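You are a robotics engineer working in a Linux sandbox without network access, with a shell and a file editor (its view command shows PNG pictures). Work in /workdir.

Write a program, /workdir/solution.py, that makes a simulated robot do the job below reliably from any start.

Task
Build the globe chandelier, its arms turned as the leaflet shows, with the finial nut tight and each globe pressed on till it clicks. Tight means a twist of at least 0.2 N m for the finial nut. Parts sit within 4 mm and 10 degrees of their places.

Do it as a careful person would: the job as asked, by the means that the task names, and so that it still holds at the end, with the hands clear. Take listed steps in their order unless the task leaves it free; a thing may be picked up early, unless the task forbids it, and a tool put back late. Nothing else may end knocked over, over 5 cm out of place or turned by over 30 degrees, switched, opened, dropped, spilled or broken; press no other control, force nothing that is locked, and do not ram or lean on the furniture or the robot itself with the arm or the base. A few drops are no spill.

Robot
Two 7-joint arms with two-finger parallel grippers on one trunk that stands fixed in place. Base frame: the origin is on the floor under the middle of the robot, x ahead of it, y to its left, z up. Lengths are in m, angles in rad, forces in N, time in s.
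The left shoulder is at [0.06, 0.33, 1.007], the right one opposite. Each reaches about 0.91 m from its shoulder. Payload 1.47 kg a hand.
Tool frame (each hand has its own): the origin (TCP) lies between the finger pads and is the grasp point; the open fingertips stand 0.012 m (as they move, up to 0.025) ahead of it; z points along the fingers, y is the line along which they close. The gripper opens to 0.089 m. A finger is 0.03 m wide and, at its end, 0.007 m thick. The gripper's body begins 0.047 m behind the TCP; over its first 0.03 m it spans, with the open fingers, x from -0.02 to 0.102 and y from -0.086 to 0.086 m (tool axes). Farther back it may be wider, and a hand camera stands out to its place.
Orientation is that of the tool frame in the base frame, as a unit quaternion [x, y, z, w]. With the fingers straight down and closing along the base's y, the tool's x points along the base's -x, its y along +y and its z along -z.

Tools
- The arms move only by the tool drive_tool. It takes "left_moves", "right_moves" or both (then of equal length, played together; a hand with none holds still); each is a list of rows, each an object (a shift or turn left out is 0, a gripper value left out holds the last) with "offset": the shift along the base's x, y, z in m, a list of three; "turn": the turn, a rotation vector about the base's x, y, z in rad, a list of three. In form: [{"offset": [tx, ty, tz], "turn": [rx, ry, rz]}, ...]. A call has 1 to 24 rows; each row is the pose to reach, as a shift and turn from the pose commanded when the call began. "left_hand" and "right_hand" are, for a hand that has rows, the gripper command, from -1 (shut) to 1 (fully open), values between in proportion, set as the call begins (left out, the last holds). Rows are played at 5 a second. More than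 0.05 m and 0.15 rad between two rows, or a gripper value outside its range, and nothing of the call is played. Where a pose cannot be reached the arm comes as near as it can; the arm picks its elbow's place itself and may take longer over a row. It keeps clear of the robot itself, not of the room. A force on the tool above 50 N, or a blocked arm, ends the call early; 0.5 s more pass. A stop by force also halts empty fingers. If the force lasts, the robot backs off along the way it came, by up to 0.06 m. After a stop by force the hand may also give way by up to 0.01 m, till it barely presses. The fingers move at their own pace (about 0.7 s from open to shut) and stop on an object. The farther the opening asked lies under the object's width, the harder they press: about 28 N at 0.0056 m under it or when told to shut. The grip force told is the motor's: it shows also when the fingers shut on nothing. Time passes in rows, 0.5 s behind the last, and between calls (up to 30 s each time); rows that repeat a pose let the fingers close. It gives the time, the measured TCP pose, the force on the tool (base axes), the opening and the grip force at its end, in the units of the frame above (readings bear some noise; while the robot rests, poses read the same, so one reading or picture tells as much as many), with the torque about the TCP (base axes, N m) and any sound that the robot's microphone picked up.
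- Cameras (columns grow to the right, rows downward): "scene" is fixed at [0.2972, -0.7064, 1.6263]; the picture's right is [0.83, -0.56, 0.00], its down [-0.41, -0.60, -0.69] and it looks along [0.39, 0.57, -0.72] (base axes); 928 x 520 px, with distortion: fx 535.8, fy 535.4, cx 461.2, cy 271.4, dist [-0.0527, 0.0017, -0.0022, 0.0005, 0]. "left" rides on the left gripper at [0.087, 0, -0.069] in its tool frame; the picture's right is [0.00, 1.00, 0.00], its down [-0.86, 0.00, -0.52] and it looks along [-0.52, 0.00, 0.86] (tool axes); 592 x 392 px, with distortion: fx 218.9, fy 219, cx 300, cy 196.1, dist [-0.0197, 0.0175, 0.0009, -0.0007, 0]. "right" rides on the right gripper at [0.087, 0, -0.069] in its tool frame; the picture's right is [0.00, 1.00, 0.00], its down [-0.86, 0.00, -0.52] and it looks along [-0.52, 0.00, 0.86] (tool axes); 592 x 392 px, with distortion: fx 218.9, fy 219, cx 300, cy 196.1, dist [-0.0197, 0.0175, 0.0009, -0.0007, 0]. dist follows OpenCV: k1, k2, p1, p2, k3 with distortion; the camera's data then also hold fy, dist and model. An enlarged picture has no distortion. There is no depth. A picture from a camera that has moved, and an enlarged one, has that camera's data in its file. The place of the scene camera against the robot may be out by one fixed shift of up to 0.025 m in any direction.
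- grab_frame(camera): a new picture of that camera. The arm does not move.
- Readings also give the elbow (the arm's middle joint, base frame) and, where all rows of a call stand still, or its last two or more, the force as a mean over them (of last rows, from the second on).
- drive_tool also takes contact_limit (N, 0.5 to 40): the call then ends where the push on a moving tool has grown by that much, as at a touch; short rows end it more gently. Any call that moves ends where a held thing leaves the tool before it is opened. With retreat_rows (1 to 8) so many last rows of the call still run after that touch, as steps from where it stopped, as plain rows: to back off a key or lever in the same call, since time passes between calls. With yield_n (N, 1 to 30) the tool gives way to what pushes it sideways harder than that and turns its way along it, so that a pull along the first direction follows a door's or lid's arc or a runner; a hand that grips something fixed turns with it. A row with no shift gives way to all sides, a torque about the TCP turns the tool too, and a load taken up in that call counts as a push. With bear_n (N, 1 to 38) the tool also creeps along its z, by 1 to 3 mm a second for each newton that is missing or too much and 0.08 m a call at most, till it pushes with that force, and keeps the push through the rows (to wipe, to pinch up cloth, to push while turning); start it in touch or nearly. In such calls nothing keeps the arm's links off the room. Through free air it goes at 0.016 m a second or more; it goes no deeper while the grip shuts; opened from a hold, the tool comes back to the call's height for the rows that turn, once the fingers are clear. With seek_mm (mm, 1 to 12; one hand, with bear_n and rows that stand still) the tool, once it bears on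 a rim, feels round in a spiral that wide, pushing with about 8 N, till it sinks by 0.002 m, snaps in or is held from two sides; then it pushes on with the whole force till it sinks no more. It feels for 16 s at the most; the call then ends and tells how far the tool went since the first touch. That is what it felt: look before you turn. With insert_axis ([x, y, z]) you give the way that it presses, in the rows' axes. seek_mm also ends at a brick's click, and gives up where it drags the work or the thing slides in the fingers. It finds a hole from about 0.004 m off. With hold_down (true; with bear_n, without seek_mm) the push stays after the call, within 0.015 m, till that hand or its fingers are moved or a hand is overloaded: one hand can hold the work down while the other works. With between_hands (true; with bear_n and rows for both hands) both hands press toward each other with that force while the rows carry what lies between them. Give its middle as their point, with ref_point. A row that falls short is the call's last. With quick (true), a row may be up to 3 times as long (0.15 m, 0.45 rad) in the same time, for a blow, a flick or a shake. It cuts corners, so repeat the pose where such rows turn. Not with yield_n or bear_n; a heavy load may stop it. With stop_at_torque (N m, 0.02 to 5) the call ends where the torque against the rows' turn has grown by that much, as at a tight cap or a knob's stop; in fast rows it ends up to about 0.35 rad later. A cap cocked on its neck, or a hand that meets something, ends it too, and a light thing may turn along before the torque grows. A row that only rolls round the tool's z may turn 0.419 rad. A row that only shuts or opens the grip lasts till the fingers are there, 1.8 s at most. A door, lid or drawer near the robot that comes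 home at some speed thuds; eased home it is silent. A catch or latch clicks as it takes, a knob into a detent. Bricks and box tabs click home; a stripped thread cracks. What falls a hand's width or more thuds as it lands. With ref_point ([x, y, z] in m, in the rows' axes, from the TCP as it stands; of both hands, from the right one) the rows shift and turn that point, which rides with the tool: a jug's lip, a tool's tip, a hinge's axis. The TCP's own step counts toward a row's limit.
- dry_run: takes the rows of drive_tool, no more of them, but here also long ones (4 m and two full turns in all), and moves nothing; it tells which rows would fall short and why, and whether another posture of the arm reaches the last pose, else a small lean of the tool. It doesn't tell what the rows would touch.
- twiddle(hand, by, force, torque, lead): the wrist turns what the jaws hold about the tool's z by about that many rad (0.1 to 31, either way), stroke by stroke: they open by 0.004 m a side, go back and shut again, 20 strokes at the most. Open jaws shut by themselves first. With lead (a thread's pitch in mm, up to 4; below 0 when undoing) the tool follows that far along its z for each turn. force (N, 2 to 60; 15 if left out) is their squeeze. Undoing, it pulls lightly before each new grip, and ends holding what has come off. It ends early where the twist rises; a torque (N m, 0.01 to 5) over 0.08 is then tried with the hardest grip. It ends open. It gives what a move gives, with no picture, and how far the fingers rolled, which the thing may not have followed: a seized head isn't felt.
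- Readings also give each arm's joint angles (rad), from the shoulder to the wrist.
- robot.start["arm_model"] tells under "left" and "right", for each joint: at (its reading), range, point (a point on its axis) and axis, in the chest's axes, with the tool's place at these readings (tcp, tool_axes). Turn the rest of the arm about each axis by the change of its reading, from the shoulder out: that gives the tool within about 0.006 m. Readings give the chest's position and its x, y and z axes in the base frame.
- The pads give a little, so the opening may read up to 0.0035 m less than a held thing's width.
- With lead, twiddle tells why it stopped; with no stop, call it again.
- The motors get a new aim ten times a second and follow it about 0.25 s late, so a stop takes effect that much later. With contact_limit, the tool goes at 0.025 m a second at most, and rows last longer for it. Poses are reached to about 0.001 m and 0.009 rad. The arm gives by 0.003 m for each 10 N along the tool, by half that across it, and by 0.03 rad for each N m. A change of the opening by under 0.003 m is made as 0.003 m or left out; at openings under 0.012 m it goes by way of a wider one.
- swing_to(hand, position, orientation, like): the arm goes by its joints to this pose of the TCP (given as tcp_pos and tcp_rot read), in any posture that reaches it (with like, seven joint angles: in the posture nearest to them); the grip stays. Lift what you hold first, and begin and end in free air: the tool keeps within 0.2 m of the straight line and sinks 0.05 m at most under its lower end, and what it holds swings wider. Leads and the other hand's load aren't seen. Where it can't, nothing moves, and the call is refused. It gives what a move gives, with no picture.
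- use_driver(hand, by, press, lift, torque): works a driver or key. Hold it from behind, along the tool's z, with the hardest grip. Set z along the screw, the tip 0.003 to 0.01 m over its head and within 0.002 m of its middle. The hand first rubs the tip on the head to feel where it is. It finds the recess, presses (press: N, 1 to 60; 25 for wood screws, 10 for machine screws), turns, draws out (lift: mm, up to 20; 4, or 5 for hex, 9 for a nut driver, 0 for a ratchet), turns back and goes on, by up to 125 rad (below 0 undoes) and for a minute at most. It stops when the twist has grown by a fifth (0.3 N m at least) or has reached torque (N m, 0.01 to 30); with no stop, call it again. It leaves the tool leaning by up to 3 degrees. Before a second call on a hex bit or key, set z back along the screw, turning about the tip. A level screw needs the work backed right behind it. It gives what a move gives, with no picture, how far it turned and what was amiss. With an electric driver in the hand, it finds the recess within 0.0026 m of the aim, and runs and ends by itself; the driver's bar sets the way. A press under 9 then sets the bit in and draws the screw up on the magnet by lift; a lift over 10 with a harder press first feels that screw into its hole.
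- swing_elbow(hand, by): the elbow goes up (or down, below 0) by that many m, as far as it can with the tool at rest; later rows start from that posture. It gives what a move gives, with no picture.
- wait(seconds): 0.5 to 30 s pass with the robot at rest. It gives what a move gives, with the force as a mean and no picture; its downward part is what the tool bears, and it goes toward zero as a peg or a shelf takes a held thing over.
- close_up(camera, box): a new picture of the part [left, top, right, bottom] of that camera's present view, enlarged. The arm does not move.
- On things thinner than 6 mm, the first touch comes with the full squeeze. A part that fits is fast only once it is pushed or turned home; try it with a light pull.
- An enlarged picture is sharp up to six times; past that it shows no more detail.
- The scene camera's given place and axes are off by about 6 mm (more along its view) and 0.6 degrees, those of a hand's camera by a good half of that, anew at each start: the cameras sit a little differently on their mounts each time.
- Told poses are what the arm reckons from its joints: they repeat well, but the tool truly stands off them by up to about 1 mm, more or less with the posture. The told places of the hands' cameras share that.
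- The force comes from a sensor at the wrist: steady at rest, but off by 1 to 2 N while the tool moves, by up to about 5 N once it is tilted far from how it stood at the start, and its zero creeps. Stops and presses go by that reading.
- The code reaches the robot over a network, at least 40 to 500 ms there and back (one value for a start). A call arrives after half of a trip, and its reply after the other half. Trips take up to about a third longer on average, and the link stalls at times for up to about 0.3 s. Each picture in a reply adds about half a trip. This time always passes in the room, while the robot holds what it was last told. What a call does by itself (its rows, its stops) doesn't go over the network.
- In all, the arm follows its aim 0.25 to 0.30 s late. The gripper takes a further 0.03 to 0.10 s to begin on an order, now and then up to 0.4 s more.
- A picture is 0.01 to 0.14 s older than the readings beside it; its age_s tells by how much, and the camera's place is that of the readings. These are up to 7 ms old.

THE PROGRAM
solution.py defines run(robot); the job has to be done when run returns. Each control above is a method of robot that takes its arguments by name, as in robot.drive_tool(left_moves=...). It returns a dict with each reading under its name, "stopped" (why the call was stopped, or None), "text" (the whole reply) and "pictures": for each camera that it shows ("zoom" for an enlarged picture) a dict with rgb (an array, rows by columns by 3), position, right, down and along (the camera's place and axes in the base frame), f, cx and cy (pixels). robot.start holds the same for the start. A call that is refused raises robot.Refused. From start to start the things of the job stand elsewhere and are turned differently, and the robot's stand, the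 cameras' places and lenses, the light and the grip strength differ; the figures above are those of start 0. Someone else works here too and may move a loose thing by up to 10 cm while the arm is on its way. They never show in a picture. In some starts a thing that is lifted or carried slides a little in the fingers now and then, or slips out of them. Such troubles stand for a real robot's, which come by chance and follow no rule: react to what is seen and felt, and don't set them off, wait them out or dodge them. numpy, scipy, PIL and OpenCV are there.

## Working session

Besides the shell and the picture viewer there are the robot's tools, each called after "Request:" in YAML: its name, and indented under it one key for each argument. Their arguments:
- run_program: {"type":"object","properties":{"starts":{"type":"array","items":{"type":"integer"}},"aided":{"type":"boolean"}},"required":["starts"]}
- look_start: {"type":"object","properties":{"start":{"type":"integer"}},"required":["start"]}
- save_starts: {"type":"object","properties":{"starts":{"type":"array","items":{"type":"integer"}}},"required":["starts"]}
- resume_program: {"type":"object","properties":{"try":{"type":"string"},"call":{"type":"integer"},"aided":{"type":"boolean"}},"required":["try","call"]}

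Start 0 reads:
time_s: 0.0
left_tcp_pos: [0.5004, 0.0959, 1.0105]
left_tcp_rot: [0.0, 1.0, 0.0, 0.0]
left_contact_force: [0.0, 0.0, 0.0]
left_ft_torque: [0.0, 0.0, 0.0]
left_finger_gap: 0.0889
left_finger_force: 0.1
left_joint angles: [0.098, 0.079, 0.407, 1.829, -0.033, 1.239, -2.628]
left_elbow: [0.129, 0.3021, 1.2951]
right_tcp_pos: [0.3776, -0.2676, 1.0977]
right_tcp_rot: [0.0, 1.0, 0.004, -0.001]
right_contact_force: [0.0, 0.0, 0.0]
right_ft_torque: [0.0, 0.0, 0.0]
right_finger_gap: 0.0889
right_finger_force: 0.1
right_joint angles: [1.285, -0.777, -0.693, 2.117, -0.461, 1.658, -2.436]
right_elbow: [0.0419, -0.5091, 1.2439]
chest position: [0.0001, 0.0, 1.0071]
chest axes: [[1.0, -0.0004, 0.0], [0.0004, 1.0, 0.0], [0.0, 0.0, 1.0]]
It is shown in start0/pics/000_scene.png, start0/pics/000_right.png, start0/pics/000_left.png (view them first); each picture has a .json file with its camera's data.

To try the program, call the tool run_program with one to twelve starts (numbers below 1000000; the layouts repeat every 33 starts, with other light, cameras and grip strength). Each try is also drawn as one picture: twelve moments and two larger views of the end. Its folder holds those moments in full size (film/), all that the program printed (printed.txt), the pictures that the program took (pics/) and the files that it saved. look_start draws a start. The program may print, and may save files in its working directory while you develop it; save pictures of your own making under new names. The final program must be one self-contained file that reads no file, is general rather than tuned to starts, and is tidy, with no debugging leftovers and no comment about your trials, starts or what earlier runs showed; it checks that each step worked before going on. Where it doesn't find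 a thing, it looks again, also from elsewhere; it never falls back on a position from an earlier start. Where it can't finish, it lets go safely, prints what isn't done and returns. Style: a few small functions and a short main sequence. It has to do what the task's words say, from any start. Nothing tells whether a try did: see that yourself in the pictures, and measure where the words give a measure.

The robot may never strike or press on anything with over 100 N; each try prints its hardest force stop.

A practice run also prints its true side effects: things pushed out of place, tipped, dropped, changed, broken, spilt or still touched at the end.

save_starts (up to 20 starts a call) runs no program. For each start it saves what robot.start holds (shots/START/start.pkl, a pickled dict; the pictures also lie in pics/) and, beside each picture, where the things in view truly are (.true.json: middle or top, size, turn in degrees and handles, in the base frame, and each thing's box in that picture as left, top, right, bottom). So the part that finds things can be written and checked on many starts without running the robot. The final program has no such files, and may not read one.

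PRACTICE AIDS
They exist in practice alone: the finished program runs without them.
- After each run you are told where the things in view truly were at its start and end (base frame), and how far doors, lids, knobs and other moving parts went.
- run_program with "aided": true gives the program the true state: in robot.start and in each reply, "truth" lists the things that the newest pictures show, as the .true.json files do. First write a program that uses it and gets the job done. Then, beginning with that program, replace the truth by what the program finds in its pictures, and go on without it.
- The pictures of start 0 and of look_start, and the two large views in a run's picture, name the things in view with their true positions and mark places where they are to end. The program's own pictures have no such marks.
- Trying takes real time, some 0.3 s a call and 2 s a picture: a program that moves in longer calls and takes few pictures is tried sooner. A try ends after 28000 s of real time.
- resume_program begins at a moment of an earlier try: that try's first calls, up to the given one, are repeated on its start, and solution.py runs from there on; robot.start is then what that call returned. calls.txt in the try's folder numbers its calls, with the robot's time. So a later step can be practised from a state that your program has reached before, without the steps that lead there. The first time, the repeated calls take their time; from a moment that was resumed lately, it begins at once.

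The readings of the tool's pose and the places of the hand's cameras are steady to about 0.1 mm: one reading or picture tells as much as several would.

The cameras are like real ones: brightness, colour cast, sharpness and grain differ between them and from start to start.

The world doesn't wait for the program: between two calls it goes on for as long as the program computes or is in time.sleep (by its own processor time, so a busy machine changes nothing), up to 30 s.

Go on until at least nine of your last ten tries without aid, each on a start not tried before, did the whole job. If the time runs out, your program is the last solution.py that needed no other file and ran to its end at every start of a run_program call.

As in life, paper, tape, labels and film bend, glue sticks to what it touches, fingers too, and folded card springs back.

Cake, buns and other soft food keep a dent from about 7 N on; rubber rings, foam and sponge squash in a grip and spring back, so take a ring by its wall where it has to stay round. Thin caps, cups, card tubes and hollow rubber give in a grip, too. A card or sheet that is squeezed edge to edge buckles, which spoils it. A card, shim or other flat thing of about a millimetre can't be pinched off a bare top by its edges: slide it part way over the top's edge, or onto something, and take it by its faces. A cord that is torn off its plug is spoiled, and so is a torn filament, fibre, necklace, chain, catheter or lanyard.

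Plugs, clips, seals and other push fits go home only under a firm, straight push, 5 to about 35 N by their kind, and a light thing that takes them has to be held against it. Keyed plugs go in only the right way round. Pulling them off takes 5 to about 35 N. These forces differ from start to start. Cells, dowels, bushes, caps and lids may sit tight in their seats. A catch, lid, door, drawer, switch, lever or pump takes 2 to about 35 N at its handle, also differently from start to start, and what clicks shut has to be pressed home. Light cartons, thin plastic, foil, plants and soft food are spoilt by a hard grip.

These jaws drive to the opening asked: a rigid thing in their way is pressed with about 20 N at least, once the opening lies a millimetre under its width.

```bash
cd /workdir; ls -laR . | head -50; cat start0/pics/*.json; nproc; free -g; python3 -c "import cv2, scipy, numpy; print(cv2.__version__, scipy.__version__, numpy.__version__)"; pip list 2>/dev/null
```

```text
.:
total 16
drwxr-xr-x  4 agent agent 4096 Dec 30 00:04 .
drwxr-xr-x 22 root  root  4096 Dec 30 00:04 ..
drwxr-xr-x  2 agent agent 4096 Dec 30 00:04 pics
drwxr-xr-x  3 agent agent 4096 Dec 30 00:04 start0

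./pics:
total 8
drwxr-xr-x 2 agent agent 4096 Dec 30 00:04 .
drwxr-xr-x 4 agent agent 4096 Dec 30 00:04 ..

./start0:
total 12
drwxr-xr-x 3 agent agent 4096 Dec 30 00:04 .
drwxr-xr-x 4 agent agent 4096 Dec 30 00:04 ..
drwxr-xr-x 2 agent agent 4096 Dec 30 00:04 pics

./start0/pics:
total 1248
drwxr-xr-x 2 agent agent   4096 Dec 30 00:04 .
drwxr-xr-x 3 agent agent   4096 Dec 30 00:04 ..
-rw-r--r-- 1 agent agent    273 Jan  1  1970 000_left.json
-rw-r--r-- 1 agent agent 281305 Jan  1  1970 000_left.png
-rw-r--r-- 1 agent agent    274 Jan  1  1970 000_right.json
-rw-r--r-- 1 agent agent 359473 Jan  1  1970 000_right.png
-rw-r--r-- 1 agent agent    274 Jan  1  1970 000_scene.json
-rw-r--r-- 1 agent agent 611336 Jan  1  1970 000_scene.png
{"position": [0.4135, 0.0961, 1.0801], "right": [-0.0019, 1.0, -0.0002], "down": [0.857, 0.0018, 0.5153], "along": [0.5153, 0.0008, -0.857], "f": 218.9, "cx": 300.0, "cy": 196.1, "fy": 219.0, "dist": [-0.0197, 0.0175, 0.0009, -0.0007, 0], "model": "radial", "age_s": 0.018}{"position": [0.2911, -0.2678, 1.1666], "right": [-0.001, 1.0, 0.0075], "down": [0.8574, -0.003, 0.5146], "along": [0.5146, 0.0069, -0.8574], "f": 218.9, "cx": 300.0, "cy": 196.1, "fy": 219.0, "dist": [-0.0197, 0.0175, 0.0009, -0.0007, 0], "model": "radial", "age_s": 0.022}{"position": [0.2972, -0.7064, 1.6263], "right": [0.828, -0.5608, 0.0], "down": [-0.4063, -0.6, -0.6891], "along": [0.3865, 0.5706, -0.7246], "f": 535.8, "cx": 461.2, "cy": 271.4, "fy": 535.4, "dist": [-0.0527, 0.0017, -0.0022, 0.0005, 0], "model": "radial", "age_s": 0.037}2
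               total        used        free      shared  buff/cache   available
Mem:               3           0           3           0           0           3
Swap:              0           0           0
4.12.0 1.16.1 2.3.5
```

View /workdir/start0/pics/000_scene.png

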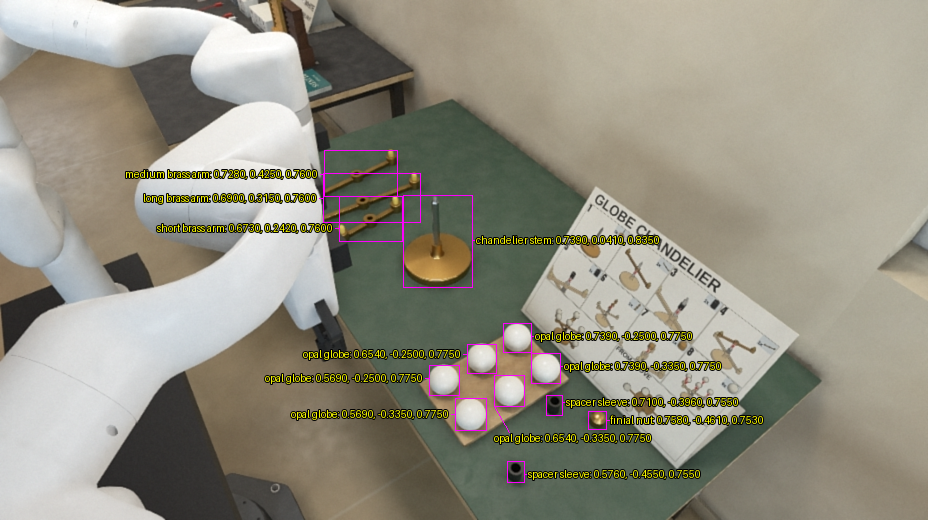

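View /workdir/start0/pics/000_left.png

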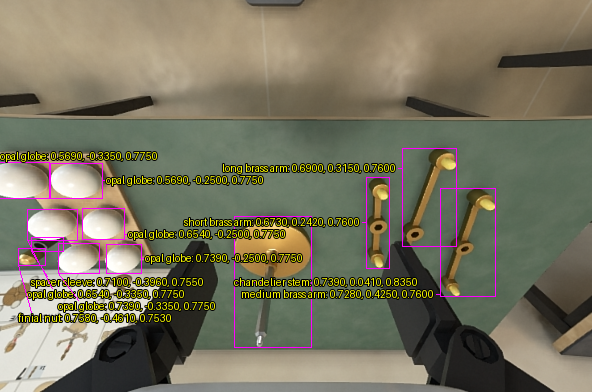

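View /workdir/start0/pics/000_right.png

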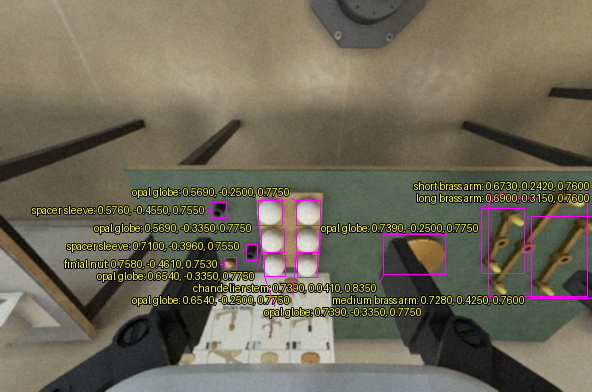

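Request:
save_starts:
  starts: [0,1,2,3,4,5,6,7,8,9,10,11,12,13,14,15,16,17,18,19]

```text
shots/0: start.pkl, pics/000_scene.true.json, pics/000_right.true.json, pics/000_left.true.json
shots/1: start.pkl, pics/000_scene.true.json, pics/000_right.true.json, pics/000_left.true.json
shots/2: start.pkl, pics/000_scene.true.json, pics/000_right.true.json, pics/000_left.true.json
shots/3: start.pkl, pics/000_scene.true.json, pics/000_right.true.json, pics/000_left.true.json
shots/4: start.pkl, pics/000_scene.true.json, pics/000_right.true.json, pics/000_left.true.json
shots/5: start.pkl, pics/000_scene.true.json, pics/000_right.true.json, pics/000_left.true.json
shots/6: start.pkl, pics/000_scene.true.json, pics/000_right.true.json, pics/000_left.true.json
shots/7: start.pkl, pics/000_scene.true.json, pics/000_right.true.json, pics/000_left.true.json
shots/8: start.pkl, pics/000_scene.true.json, pics/000_right.true.json, pics/000_left.true.json
shots/9: start.pkl, pics/000_scene.true.json, pics/000_right.true.json, pics/000_left.true.json
shots/10: start.pkl, pics/000_scene.true.json, pics/000_right.true.json, pics/000_left.true.json
shots/11: start.pkl, pics/000_scene.true.json, pics/000_right.true.json, pics/000_left.true.json
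shots/12: start.pkl, pics/000_scene.true.json, pics/000_right.true.json, pics/000_left.true.json
shots/13: start.pkl, pics/000_scene.true.json, pics/000_right.true.json, pics/000_left.true.json
shots/14: start.pkl, pics/000_scene.true.json, pics/000_right.true.json, pics/000_left.true.json
shots/15: start.pkl, pics/000_scene.true.json, pics/000_right.true.json, pics/000_left.true.json
shots/16: start.pkl, pics/000_scene.true.json, pics/000_right.true.json, pics/000_left.true.json
shots/17: start.pkl, pics/000_scene.true.json, pics/000_right.true.json, pics/000_left.true.json
shots/18: start.pkl, pics/000_scene.true.json, pics/000_right.true.json, pics/000_left.true.json
shots/19: start.pkl, pics/000_scene.true.json, pics/000_right.true.json, pics/000_left.true.json
```

```bash
cd /workdir; cat > solution.py <<'E'
import numpy as np
def run(robot):
    print(robot.start.keys())
    for k,v in robot.start.items():
        if k!='pictures': print(k,v)
    r=robot.close_up(camera="scene", box=[510,180,810,470])
    print(r['text'])
    print({k:(v if k!='rgb' else v.shape) for k,v in r['pictures']['zoom'].items()})
    robot.close_up(camera="scene", box=[520,190,680,340])
    robot.close_up(camera="scene", box=[640,250,800,400])
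    robot.close_up(camera="scene", box=[580,320,740,470])
    robot.close_up(camera="scene", box=[320,140,480,290])
    robot.close_up(camera="scene", box=[480,370,630,500])
E
```

```text
(no output)
```

Request:
run_program:
  starts: [0]
  aided: true

```text
start 0: the program ran to its end; ended at 3 s after 6 calls; force stops 0; side effects: none; picture: runs/002_start0/film.png
truly, at the start (base frame, m): chandelier stem middle [0.739, 0.041, 0.835], turned -73.0 degrees; long brass arm middle [0.69, 0.315, 0.76], turned -2.0 degrees; spacer sleeve middle [0.576, -0.455, 0.755], turned -101.0 degrees; medium brass arm middle [0.728, 0.425, 0.76], turned 7.0 degrees; spacer sleeve middle [0.71, -0.396, 0.755], turned -92.0 degrees; short brass arm middle [0.673, 0.242, 0.76], turned 8.0 degrees; opal globe middle [0.569, -0.25, 0.775], turned -90.0 degrees; opal globe middle [0.654, -0.25, 0.775], turned -90.0 degrees; opal globe middle [0.739, -0.25, 0.775], turned -90.0 degrees; opal globe middle [0.569, -0.335, 0.775], turned -90.0 degrees; opal globe middle [0.654, -0.335, 0.775], turned -90.0 degrees; opal globe middle [0.739, -0.335, 0.775], turned -90.0 degrees; finial nut middle [0.758, -0.461, 0.753], turned -103.0 degrees
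truly, at the end (base frame, m): chandelier stem middle [0.739, 0.041, 0.835], turned -73.0 degrees; long brass arm middle [0.69, 0.315, 0.76], turned -2.0 degrees; spacer sleeve middle [0.576, -0.455, 0.755], turned -101.0 degrees; medium brass arm middle [0.728, 0.425, 0.76], turned 7.0 degrees; spacer sleeve middle [0.71, -0.396, 0.755], turned -92.0 degrees; short brass arm middle [0.673, 0.242, 0.76], turned 8.0 degrees; opal globe middle [0.569, -0.25, 0.775], turned -90.0 degrees; opal globe middle [0.654, -0.25, 0.775], turned -90.0 degrees; opal globe middle [0.739, -0.25, 0.775], turned -90.0 degrees; opal globe middle [0.569, -0.335, 0.775], turned -90.0 degrees; opal globe middle [0.654, -0.335, 0.775], turned -90.0 degrees; opal globe middle [0.739, -0.335, 0.775], turned -90.0 degrees; finial nut middle [0.758, -0.461, 0.753], turned -103.0 degrees
 'tilt': 0, 'foot_top_z': [0.75, 0.801]}, {'name': 'opal globe', 'centre': [0.569, -0.335, 0.775], 'size': [0.053, 0.053, 0.051], 'yaw': -90.0, 'tilt': 0, 'foot_top_z': [0.75, 0.801]}, {'name': 'opal globe', 'centre': [0.654, -0.335, 0.775], 'size': [0.053, 0.053, 0.051], 'yaw': -90.0, 'tilt': 0, 'foot_top_z': [0.75, 0.801]}, {'name': 'opal globe', 'centre': [0.739, -0.335, 0.775], 'size': [0.053, 0.053, 0.051], 'yaw': -90.0, 'tilt': 0, 'foot_top_z': [0.75, 0.801]}, {'name': 'finial nut', 'centre': [0.758, -0.461, 0.753], 'size': [0.027, 0.027, 0.026], 'yaw': -103.0, 'tilt': 0, 'foot_top_z': [0.74, 0.766]}]
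arm_model {'left': {'at': [0.09721, 0.07889, 0.40614, 1.82998, -0.03246, 1.23936, -2.62794], 'range': [[-3.05433, 3.05433], [-2.02458, 2.05949], [-3.05433, 3.05433], [-0.05236, 3.15905], [-3.05433, 3.05433], [-1.65806, 3.10669], [-3.05433, 3.05433]], 'point': [[0.06, 0.33, 0.0], [0.06, 0.33, 0.0], [0.083, 0.3278, 0.2921], [0.1288, 0.3024, 0.2883], [0.4342, 0.1334, 0.2501], [0.4342, 0.1334, 0.2501], [0.5004, 0.0961, 0.1531]], 'axis': [[0.0, 0.0, -1.0], [0.097, 0.9953, 0.0], [-0.0784, 0.0076, -0.9969], [0.4811, 0.8761, -0.0311], [-0.8239, 0.464, 0.3254], [0.4906, 0.8714, -0.0004], [0.0002, 0.0004, 1.0]], 'slides': [False, False, False, False, False, False, False], 'tcp': [0.5004, 0.096, 0.0033], 'tool_axes': [[-1.0, -0.0009, 0.0002], [-0.0009, 1.0, -0.0004], [-0.0002, -0.0004, -1.0]]}, 'right': {'at': [1.28491, -0.7765, -0.69324, 2.11691, -0.46007, 1.65771, -2.43665], 'range': [[-3.05433, 3.05433], [-2.02458, 2.05949], [-3.05433, 3.05433], [-0.05236, 3.15905], [-3.05433, 3.05433], [-1.65806, 3.10669], [-3.05433, 3.05433]], 'point': [[0.06, -0.33, 0.0], [0.06, -0.33, 0.0], [0.0021, -0.527, 0.209], [0.0424, -0.5088, 0.2373], [0.3201, -0.3185, 0.3371], [0.3201, -0.3185, 0.3371], [0.3779, -0.2686, 0.2404]], 'axis': [[0.0, 0.0, 1.0], [-0.9594, 0.2821, 0.0], [-0.1977, -0.6724, 0.7133], [-0.6093, 0.6543, 0.4479], [0.7589, 0.645, 0.0902], [-0.648, 0.7616, 0.0064], [-0.0015, 0.0071, -1.0]], 'slides': [False, False, False, False, False, False, False], 'tcp': [0.3776, -0.2675, 0.0906], 'tool_axes': [[-1.0, 0.0, 0.0015], [0.0, 1.0, 0.0071], [-0.0015, 0.0071, -1.0]]}}
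1.73 times; it has an f, cx and cy of its own
{'position': array([ 0.2972, -0.7064,  1.6263]), 'right': array([ 0.828 , -0.5608,  0.    ]), 'down': array([-0.4063, -0.6   , -0.6891]), 'along': array([ 0.3865,  0.5706, -0.7246]), 'f': 928.6, 'cx': 109.4, 'cy': 161.3, 'age_s': 0.044, 'rgb': (518, 928, 3)}
```

```bash
cd /workdir; ls -R runs | head -50; cat runs/002_start0/printed.txt | cut -c1-3000; cat runs/002_start0/calls.txt; cat shots/0/pics/000_scene.true.json
```

```text
runs:
002_start0

runs/002_start0:
calls.txt
film
film.png
pics
printed.txt
solution.py

runs/002_start0/film:
00_0s.png
01_0s.png
02_0s.png
03_0s.png
04_0s.png
05_0s.png
06_3s.png
07_3s.png
08_3s.png
09_3s.png
10_3s.png
11_3s.png

runs/002_start0/pics:
000_left.json
000_left.png
000_right.json
000_right.png
000_scene.json
000_scene.png
001_zoom.json
001_zoom.png
002_zoom.json
002_zoom.png
003_zoom.json
003_zoom.png
004_zoom.json
004_zoom.png
005_zoom.json
005_zoom.png
006_zoom.json
006_zoom.png
dict_keys(['stopped', 'text', 'time_s', 'left_tcp_pos', 'left_tcp_rot', 'left_contact_force', 'left_ft_torque', 'left_finger_gap', 'left_finger_force', 'left_joint angles', 'left_elbow', 'right_tcp_pos', 'right_tcp_rot', 'right_contact_force', 'right_ft_torque', 'right_finger_gap', 'right_finger_force', 'right_joint angles', 'right_elbow', 'chest position', 'chest axes', 'truth', 'pictures', 'arm_model'])
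stopped None
text time_s: 0.0
left_tcp_pos: [0.5004, 0.0959, 1.0105]
left_tcp_rot: [0.0, 1.0, 0.0, 0.0]
left_contact_force: [0.0, 0.0, 0.0]
left_ft_torque: [0.0, 0.0, 0.0]
left_finger_gap: 0.0889
left_finger_force: 0.1
left_joint angles: [0.098, 0.079, 0.407, 1.829, -0.033, 1.239, -2.628]
left_elbow: [0.129, 0.3021, 1.2951]
right_tcp_pos: [0.3776, -0.2676, 1.0977]
right_tcp_rot: [0.0, 1.0, 0.004, -0.001]
right_contact_force: [0.0, 0.0, 0.0]
right_ft_torque: [0.0, 0.0, 0.0]
right_finger_gap: 0.0889
right_finger_force: 0.1
right_joint angles: [1.285, -0.777, -0.693, 2.117, -0.461, 1.658, -2.436]
right_elbow: [0.0419, -0.5091, 1.2439]
chest position: [0.0001, 0.0, 1.0071]
chest axes: [[1.0, -0.0004, 0.0], [0.0004, 1.0, 0.0], [0.0, 0.0, 1.0]]
time_s 0.0
left_tcp_pos [0.5004, 0.0959, 1.0105]
left_tcp_rot [0.0, 1.0, 0.0, 0.0]
left_contact_force [0.0, 0.0, 0.0]
left_ft_torque [0.0, 0.0, 0.0]
left_finger_gap 0.0889
left_finger_force 0.1
left_joint angles [0.098, 0.079, 0.407, 1.829, -0.033, 1.239, -2.628]
left_elbow [0.129, 0.3021, 1.2951]
right_tcp_pos [0.3776, -0.2676, 1.0977]
right_tcp_rot [0.0, 1.0, 0.004, -0.001]
right_contact_force [0.0, 0.0, 0.0]
right_ft_torque [0.0, 0.0, 0.0]
right_finger_gap 0.0889
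right_finger_force 0.1
right_joint angles [1.285, -0.777, -0.693, 2.117, -0.461, 1.658, -2.436]
right_elbow [0.0419, -0.5091, 1.2439]
chest position [0.0001, 0.0, 1.0071]
chest axes [[1.0, -0.0004, 0.0], [0.0004, 1.0, 0.0], [0.0, 0.0, 1.0]]
truth [{'name': 'chandelier stem', 'centre': [0.739, 0.041, 0.835], 'size': [0.156, 0.156, 0.19], 'yaw': -73.0, 'tilt': 0, 'foot_top_z': [0.74, 0.93]}, {'name': 'long brass arm', 'centre': [0.69, 0.315, 0.76], 'size': [0.328, 0.033, 0.041], 'yaw': -2.0, 'tilt': 0, 'foot_top_z': [0.74, 0.781]}, {'name': 'spacer sleeve', 'centre': [0.576, -0.455, 0.755], 'size': [0.024, 0.024, 0.03], 'yaw': -101.0, 'tilt': 0, 'foot_top_z': [0.74, 0.77]}, {'name': 'medium brass arm', 'centre': [0.728, 0.425, 0.76], 'size': [0.258, 0.033, 0.041], 'yaw': 7.0, 'tilt': 0, 'foot_top_z': [0.74, 0.781]}, {'name': 'spacer sleeve', 'centre': [0.71, -0.396, 0.755], 'size': [0.024, 0.024, 0.03], 'yaw': -92.0, 'tilt': 0, 'foot_top_z': [0.74, 0.77]}, {'name': 'short brass arm', 'centre': [0.673, 0.242, 0.76], 'size': [0.188, 0.033, 0.041], 'yaw': 8.0, 'tilt': 0, 'foot_top_z': [0.74, 0.781]}, {'name': 'opal globe', 'centre': [0.569, -0.25, 0.775], 'size': [0.053, 0.053, 0.051], 'yaw': -90.0, 'tilt': 0, 'foot_top_z': [0.75, 0.801]}, {'name': 'opal globe', 'centre': [0.654, -0.25, 0.775], 'size': [0.053, 0.053, 0.051], 'yaw': -90.0, 'tilt': 0, 'foot_top_z': [0.75, 0.801]}, {'name': 'opal globe', 'centre': [0.739, -0.25, 0.775], 'size': [0.053, 0.053, 0.051], 'yaw': -90.0, 'tilt': 0, 'foot_top_z': [0.75, 0.801]}, {'name': 'opal globe', 'centre': [0.569, -0.335, 0.775], 'size': [0.053, 0.053, 0.051], 'yaw': -90.0, 'tilt': 0, 'foot_top_z': [0.75, 0.801]}, {'name': 'opal globe', 'centre': [0.654, -0.335, 0.775], 'size': [0.053, 0.053, 0.051], 'yaw': -90.0, 'tilt': 0, 'foot_top_z':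 [0.75, 0.801]}, {'name': 'opal globe', 'centre': [0.739, -0.335, 0.775], 'size': [0.053, 0.053, 0.051], 'yaw': -90.0, 'tilt': 0, 'foot_top_z': [0.75, 0.801]}, {'name': 'finial nut', 'centre': [0.758, -0.461, 0.753], 'size': [0.027, 0.027, 0.026], 'yaw': -103.0, 'tilt': 0, 'foot_top_z': [0.74, 0.766]}]
arm_model {'left': {'at': [0.09721, 0.07889, 0.40614, 1.82998, -0.03246, 1.23936, -2.62794], 'range': [[-3.05433, 3.05433], [-2.02458, 2.05949], [-3.05433, 3.05433], [-0.05236, 3.15905], [-3.05433, 3.05433], [-1.65806, 3.10669], [-3.05433, 3.05433]], 'point': [[0.06, 0.33, 0.0], [0.06, 0.33, 0.0], [0.083, 0.3278, 0.2921], [0.1288, 0.3024, 0.2883], [0.4342, 0.1334, 0.2501], [0.4342, 0.1334, 0.2501], [0.5004, 0.0961, 0.1531]], 'axis': [[0.0, 0.0, -1.0], [0.097, 0.9953, 0.0], [-0.0784, 0.0076, -0.9969], [0.4811, 0.8761, -0.0311], [-0.8239, 0.464, 0.3254], [0.4906, 0.8714, -0.0004], [0.0002, 0.0004, 1.0]], 'slides': [False, False, False, False, False, False, False], 'tcp': [0.5004, 0.096, 0.0033], 'tool_axes': [[-1.0, -0.0009, 0.0002], [-0.0009, 1.0, -0.0004], [-0.0002, -0.0004, -1.0]]}, 'right': {'at': [1.28491, -0.7765, -0.69324, 2.11691, -0.46007, 1.65771, -2.43665], 'range': [[-3.05433, 3.05433], [-2.02458, 2.05949], [-3.05433, 3.05433], [-0.05236, 3.15905], [-3.05433, 3.05433], [-1.65806, 3.10669], [-3.05433, 3.05433]], 'point': [[0.06, -0.33, 0.0], [0.06, -0.33, 0.0], [0.0021, -0.527, 0.209], [0.0424, -0.5088, 0.2373], [0.3201, -0.3185, 0.3371], [0.3201, -0.3185, 0.3371], [0.3779, -0.2686, 0.2404]], 'axis': [[0.0, 0.0, 1.0], [-0.9594, 0.2821, 0.0], [-0.1977, -0.6724, 0.7133], [-0.6093, 0.6543, 0.4479], [0.7589, 0.645, 0.0902], [-0.648, 0.7616, 0.0064], [-0.0015, 0.0071, -1.0]], 'slides': [False, False, False, False, False, False, False], 'tcp': [0.3776, -0.2675, 0.0906],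 'tool_axes': [[-1.0, 0.0, 0.0015], [0.0, 1.0, 0.0071], [-0.0015, 0.0071, -1.0]]}}
1.73 times; it has an f, cx and cy of its own
{'position': array([ 0.2972, -0.7064,  1.6263]), 'right': array([ 0.828 , -0.5608,  0.    ]), 'down': array([-0.4063, -0.6   , -0.6891]), 'along': array([ 0.3865,  0.5706, -0.7246]), 'f': 928.6, 'cx': 109.4, 'cy': 161.3, 'age_s': 0.044, 'rgb': (518, 928, 3)}
1 0.2 s close_up
2 0.8 s close_up
3 1.3 s close_up
4 1.9 s close_up
5 2.4 s close_up
6 2.9 s close_up
{"time_s": 0.0, "things": [{"name": "chandelier stem", "centre": [0.739, 0.041, 0.835], "size": [0.156, 0.156, 0.19], "yaw": -73.0, "tilt": 0, "foot_top_z": [0.74, 0.93], "box": [403, 195, 472, 287]}, {"name": "long brass arm", "centre": [0.69, 0.315, 0.76], "size": [0.328, 0.033, 0.041], "yaw": -2.0, "tilt": 0, "foot_top_z": [0.74, 0.781], "box": [323, 173, 420, 222]}, {"name": "spacer sleeve", "centre": [0.576, -0.455, 0.755], "size": [0.024, 0.024, 0.03], "yaw": -101.0, "tilt": 0, "foot_top_z": [0.74, 0.77], "box": [507, 461, 524, 482]}, {"name": "medium brass arm", "centre": [0.728, 0.425, 0.76], "size": [0.258, 0.033, 0.041], "yaw": 7.0, "tilt": 0, "foot_top_z": [0.74, 0.781], "box": [324, 150, 397, 196]}, {"name": "spacer sleeve", "centre": [0.71, -0.396, 0.755], "size": [0.024, 0.024, 0.03], "yaw": -92.0, "tilt": 0, "foot_top_z": [0.74, 0.77], "box": [546, 395, 562, 415]}, {"name": "short brass arm", "centre": [0.673, 0.242, 0.76], "size": [0.188, 0.033, 0.041], "yaw": 8.0, "tilt": 0, "foot_top_z": [0.74, 0.781], "box": [339, 196, 402, 241]}, {"name": "opal globe", "centre": [0.569, -0.25, 0.775], "size": [0.053, 0.053, 0.051], "yaw": -90.0, "tilt": 0, "foot_top_z": [0.75, 0.801], "box": [429, 365, 459, 395]}, {"name": "opal globe", "centre": [0.654, -0.25, 0.775], "size": [0.053, 0.053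, 0.051], "yaw": -90.0, "tilt": 0, "foot_top_z": [0.75, 0.801], "box": [467, 344, 496, 373]}, {"name": "opal globe", "centre": [0.739, -0.25, 0.775], "size": [0.053, 0.053, 0.051], "yaw": -90.0, "tilt": 0, "foot_top_z": [0.75, 0.801], "box": [503, 323, 531, 352]}, {"name": "opal globe", "centre": [0.569, -0.335, 0.775], "size": [0.053, 0.053, 0.051], "yaw": -90.0, "tilt": 0, "foot_top_z": [0.75, 0.801], "box": [455, 398, 486, 430]}, {"name": "opal globe", "centre": [0.654, -0.335, 0.775], "size": [0.053, 0.053, 0.051], "yaw": -90.0, "tilt": 0, "foot_top_z": [0.75, 0.801], "box": [494, 375, 524, 406]}, {"name": "opal globe", "centre": [0.739, -0.335, 0.775], "size": [0.053, 0.053, 0.051], "yaw": -90.0, "tilt": 0, "foot_top_z": [0.75, 0.801], "box": [531, 353, 560, 383]}, {"name": "finial nut", "centre": [0.758, -0.461, 0.753], "size": [0.027, 0.027, 0.026], "yaw": -103.0, "tilt": 0, "foot_top_z": [0.74, 0.766], "box": [588, 411, 606, 429]}]}
```

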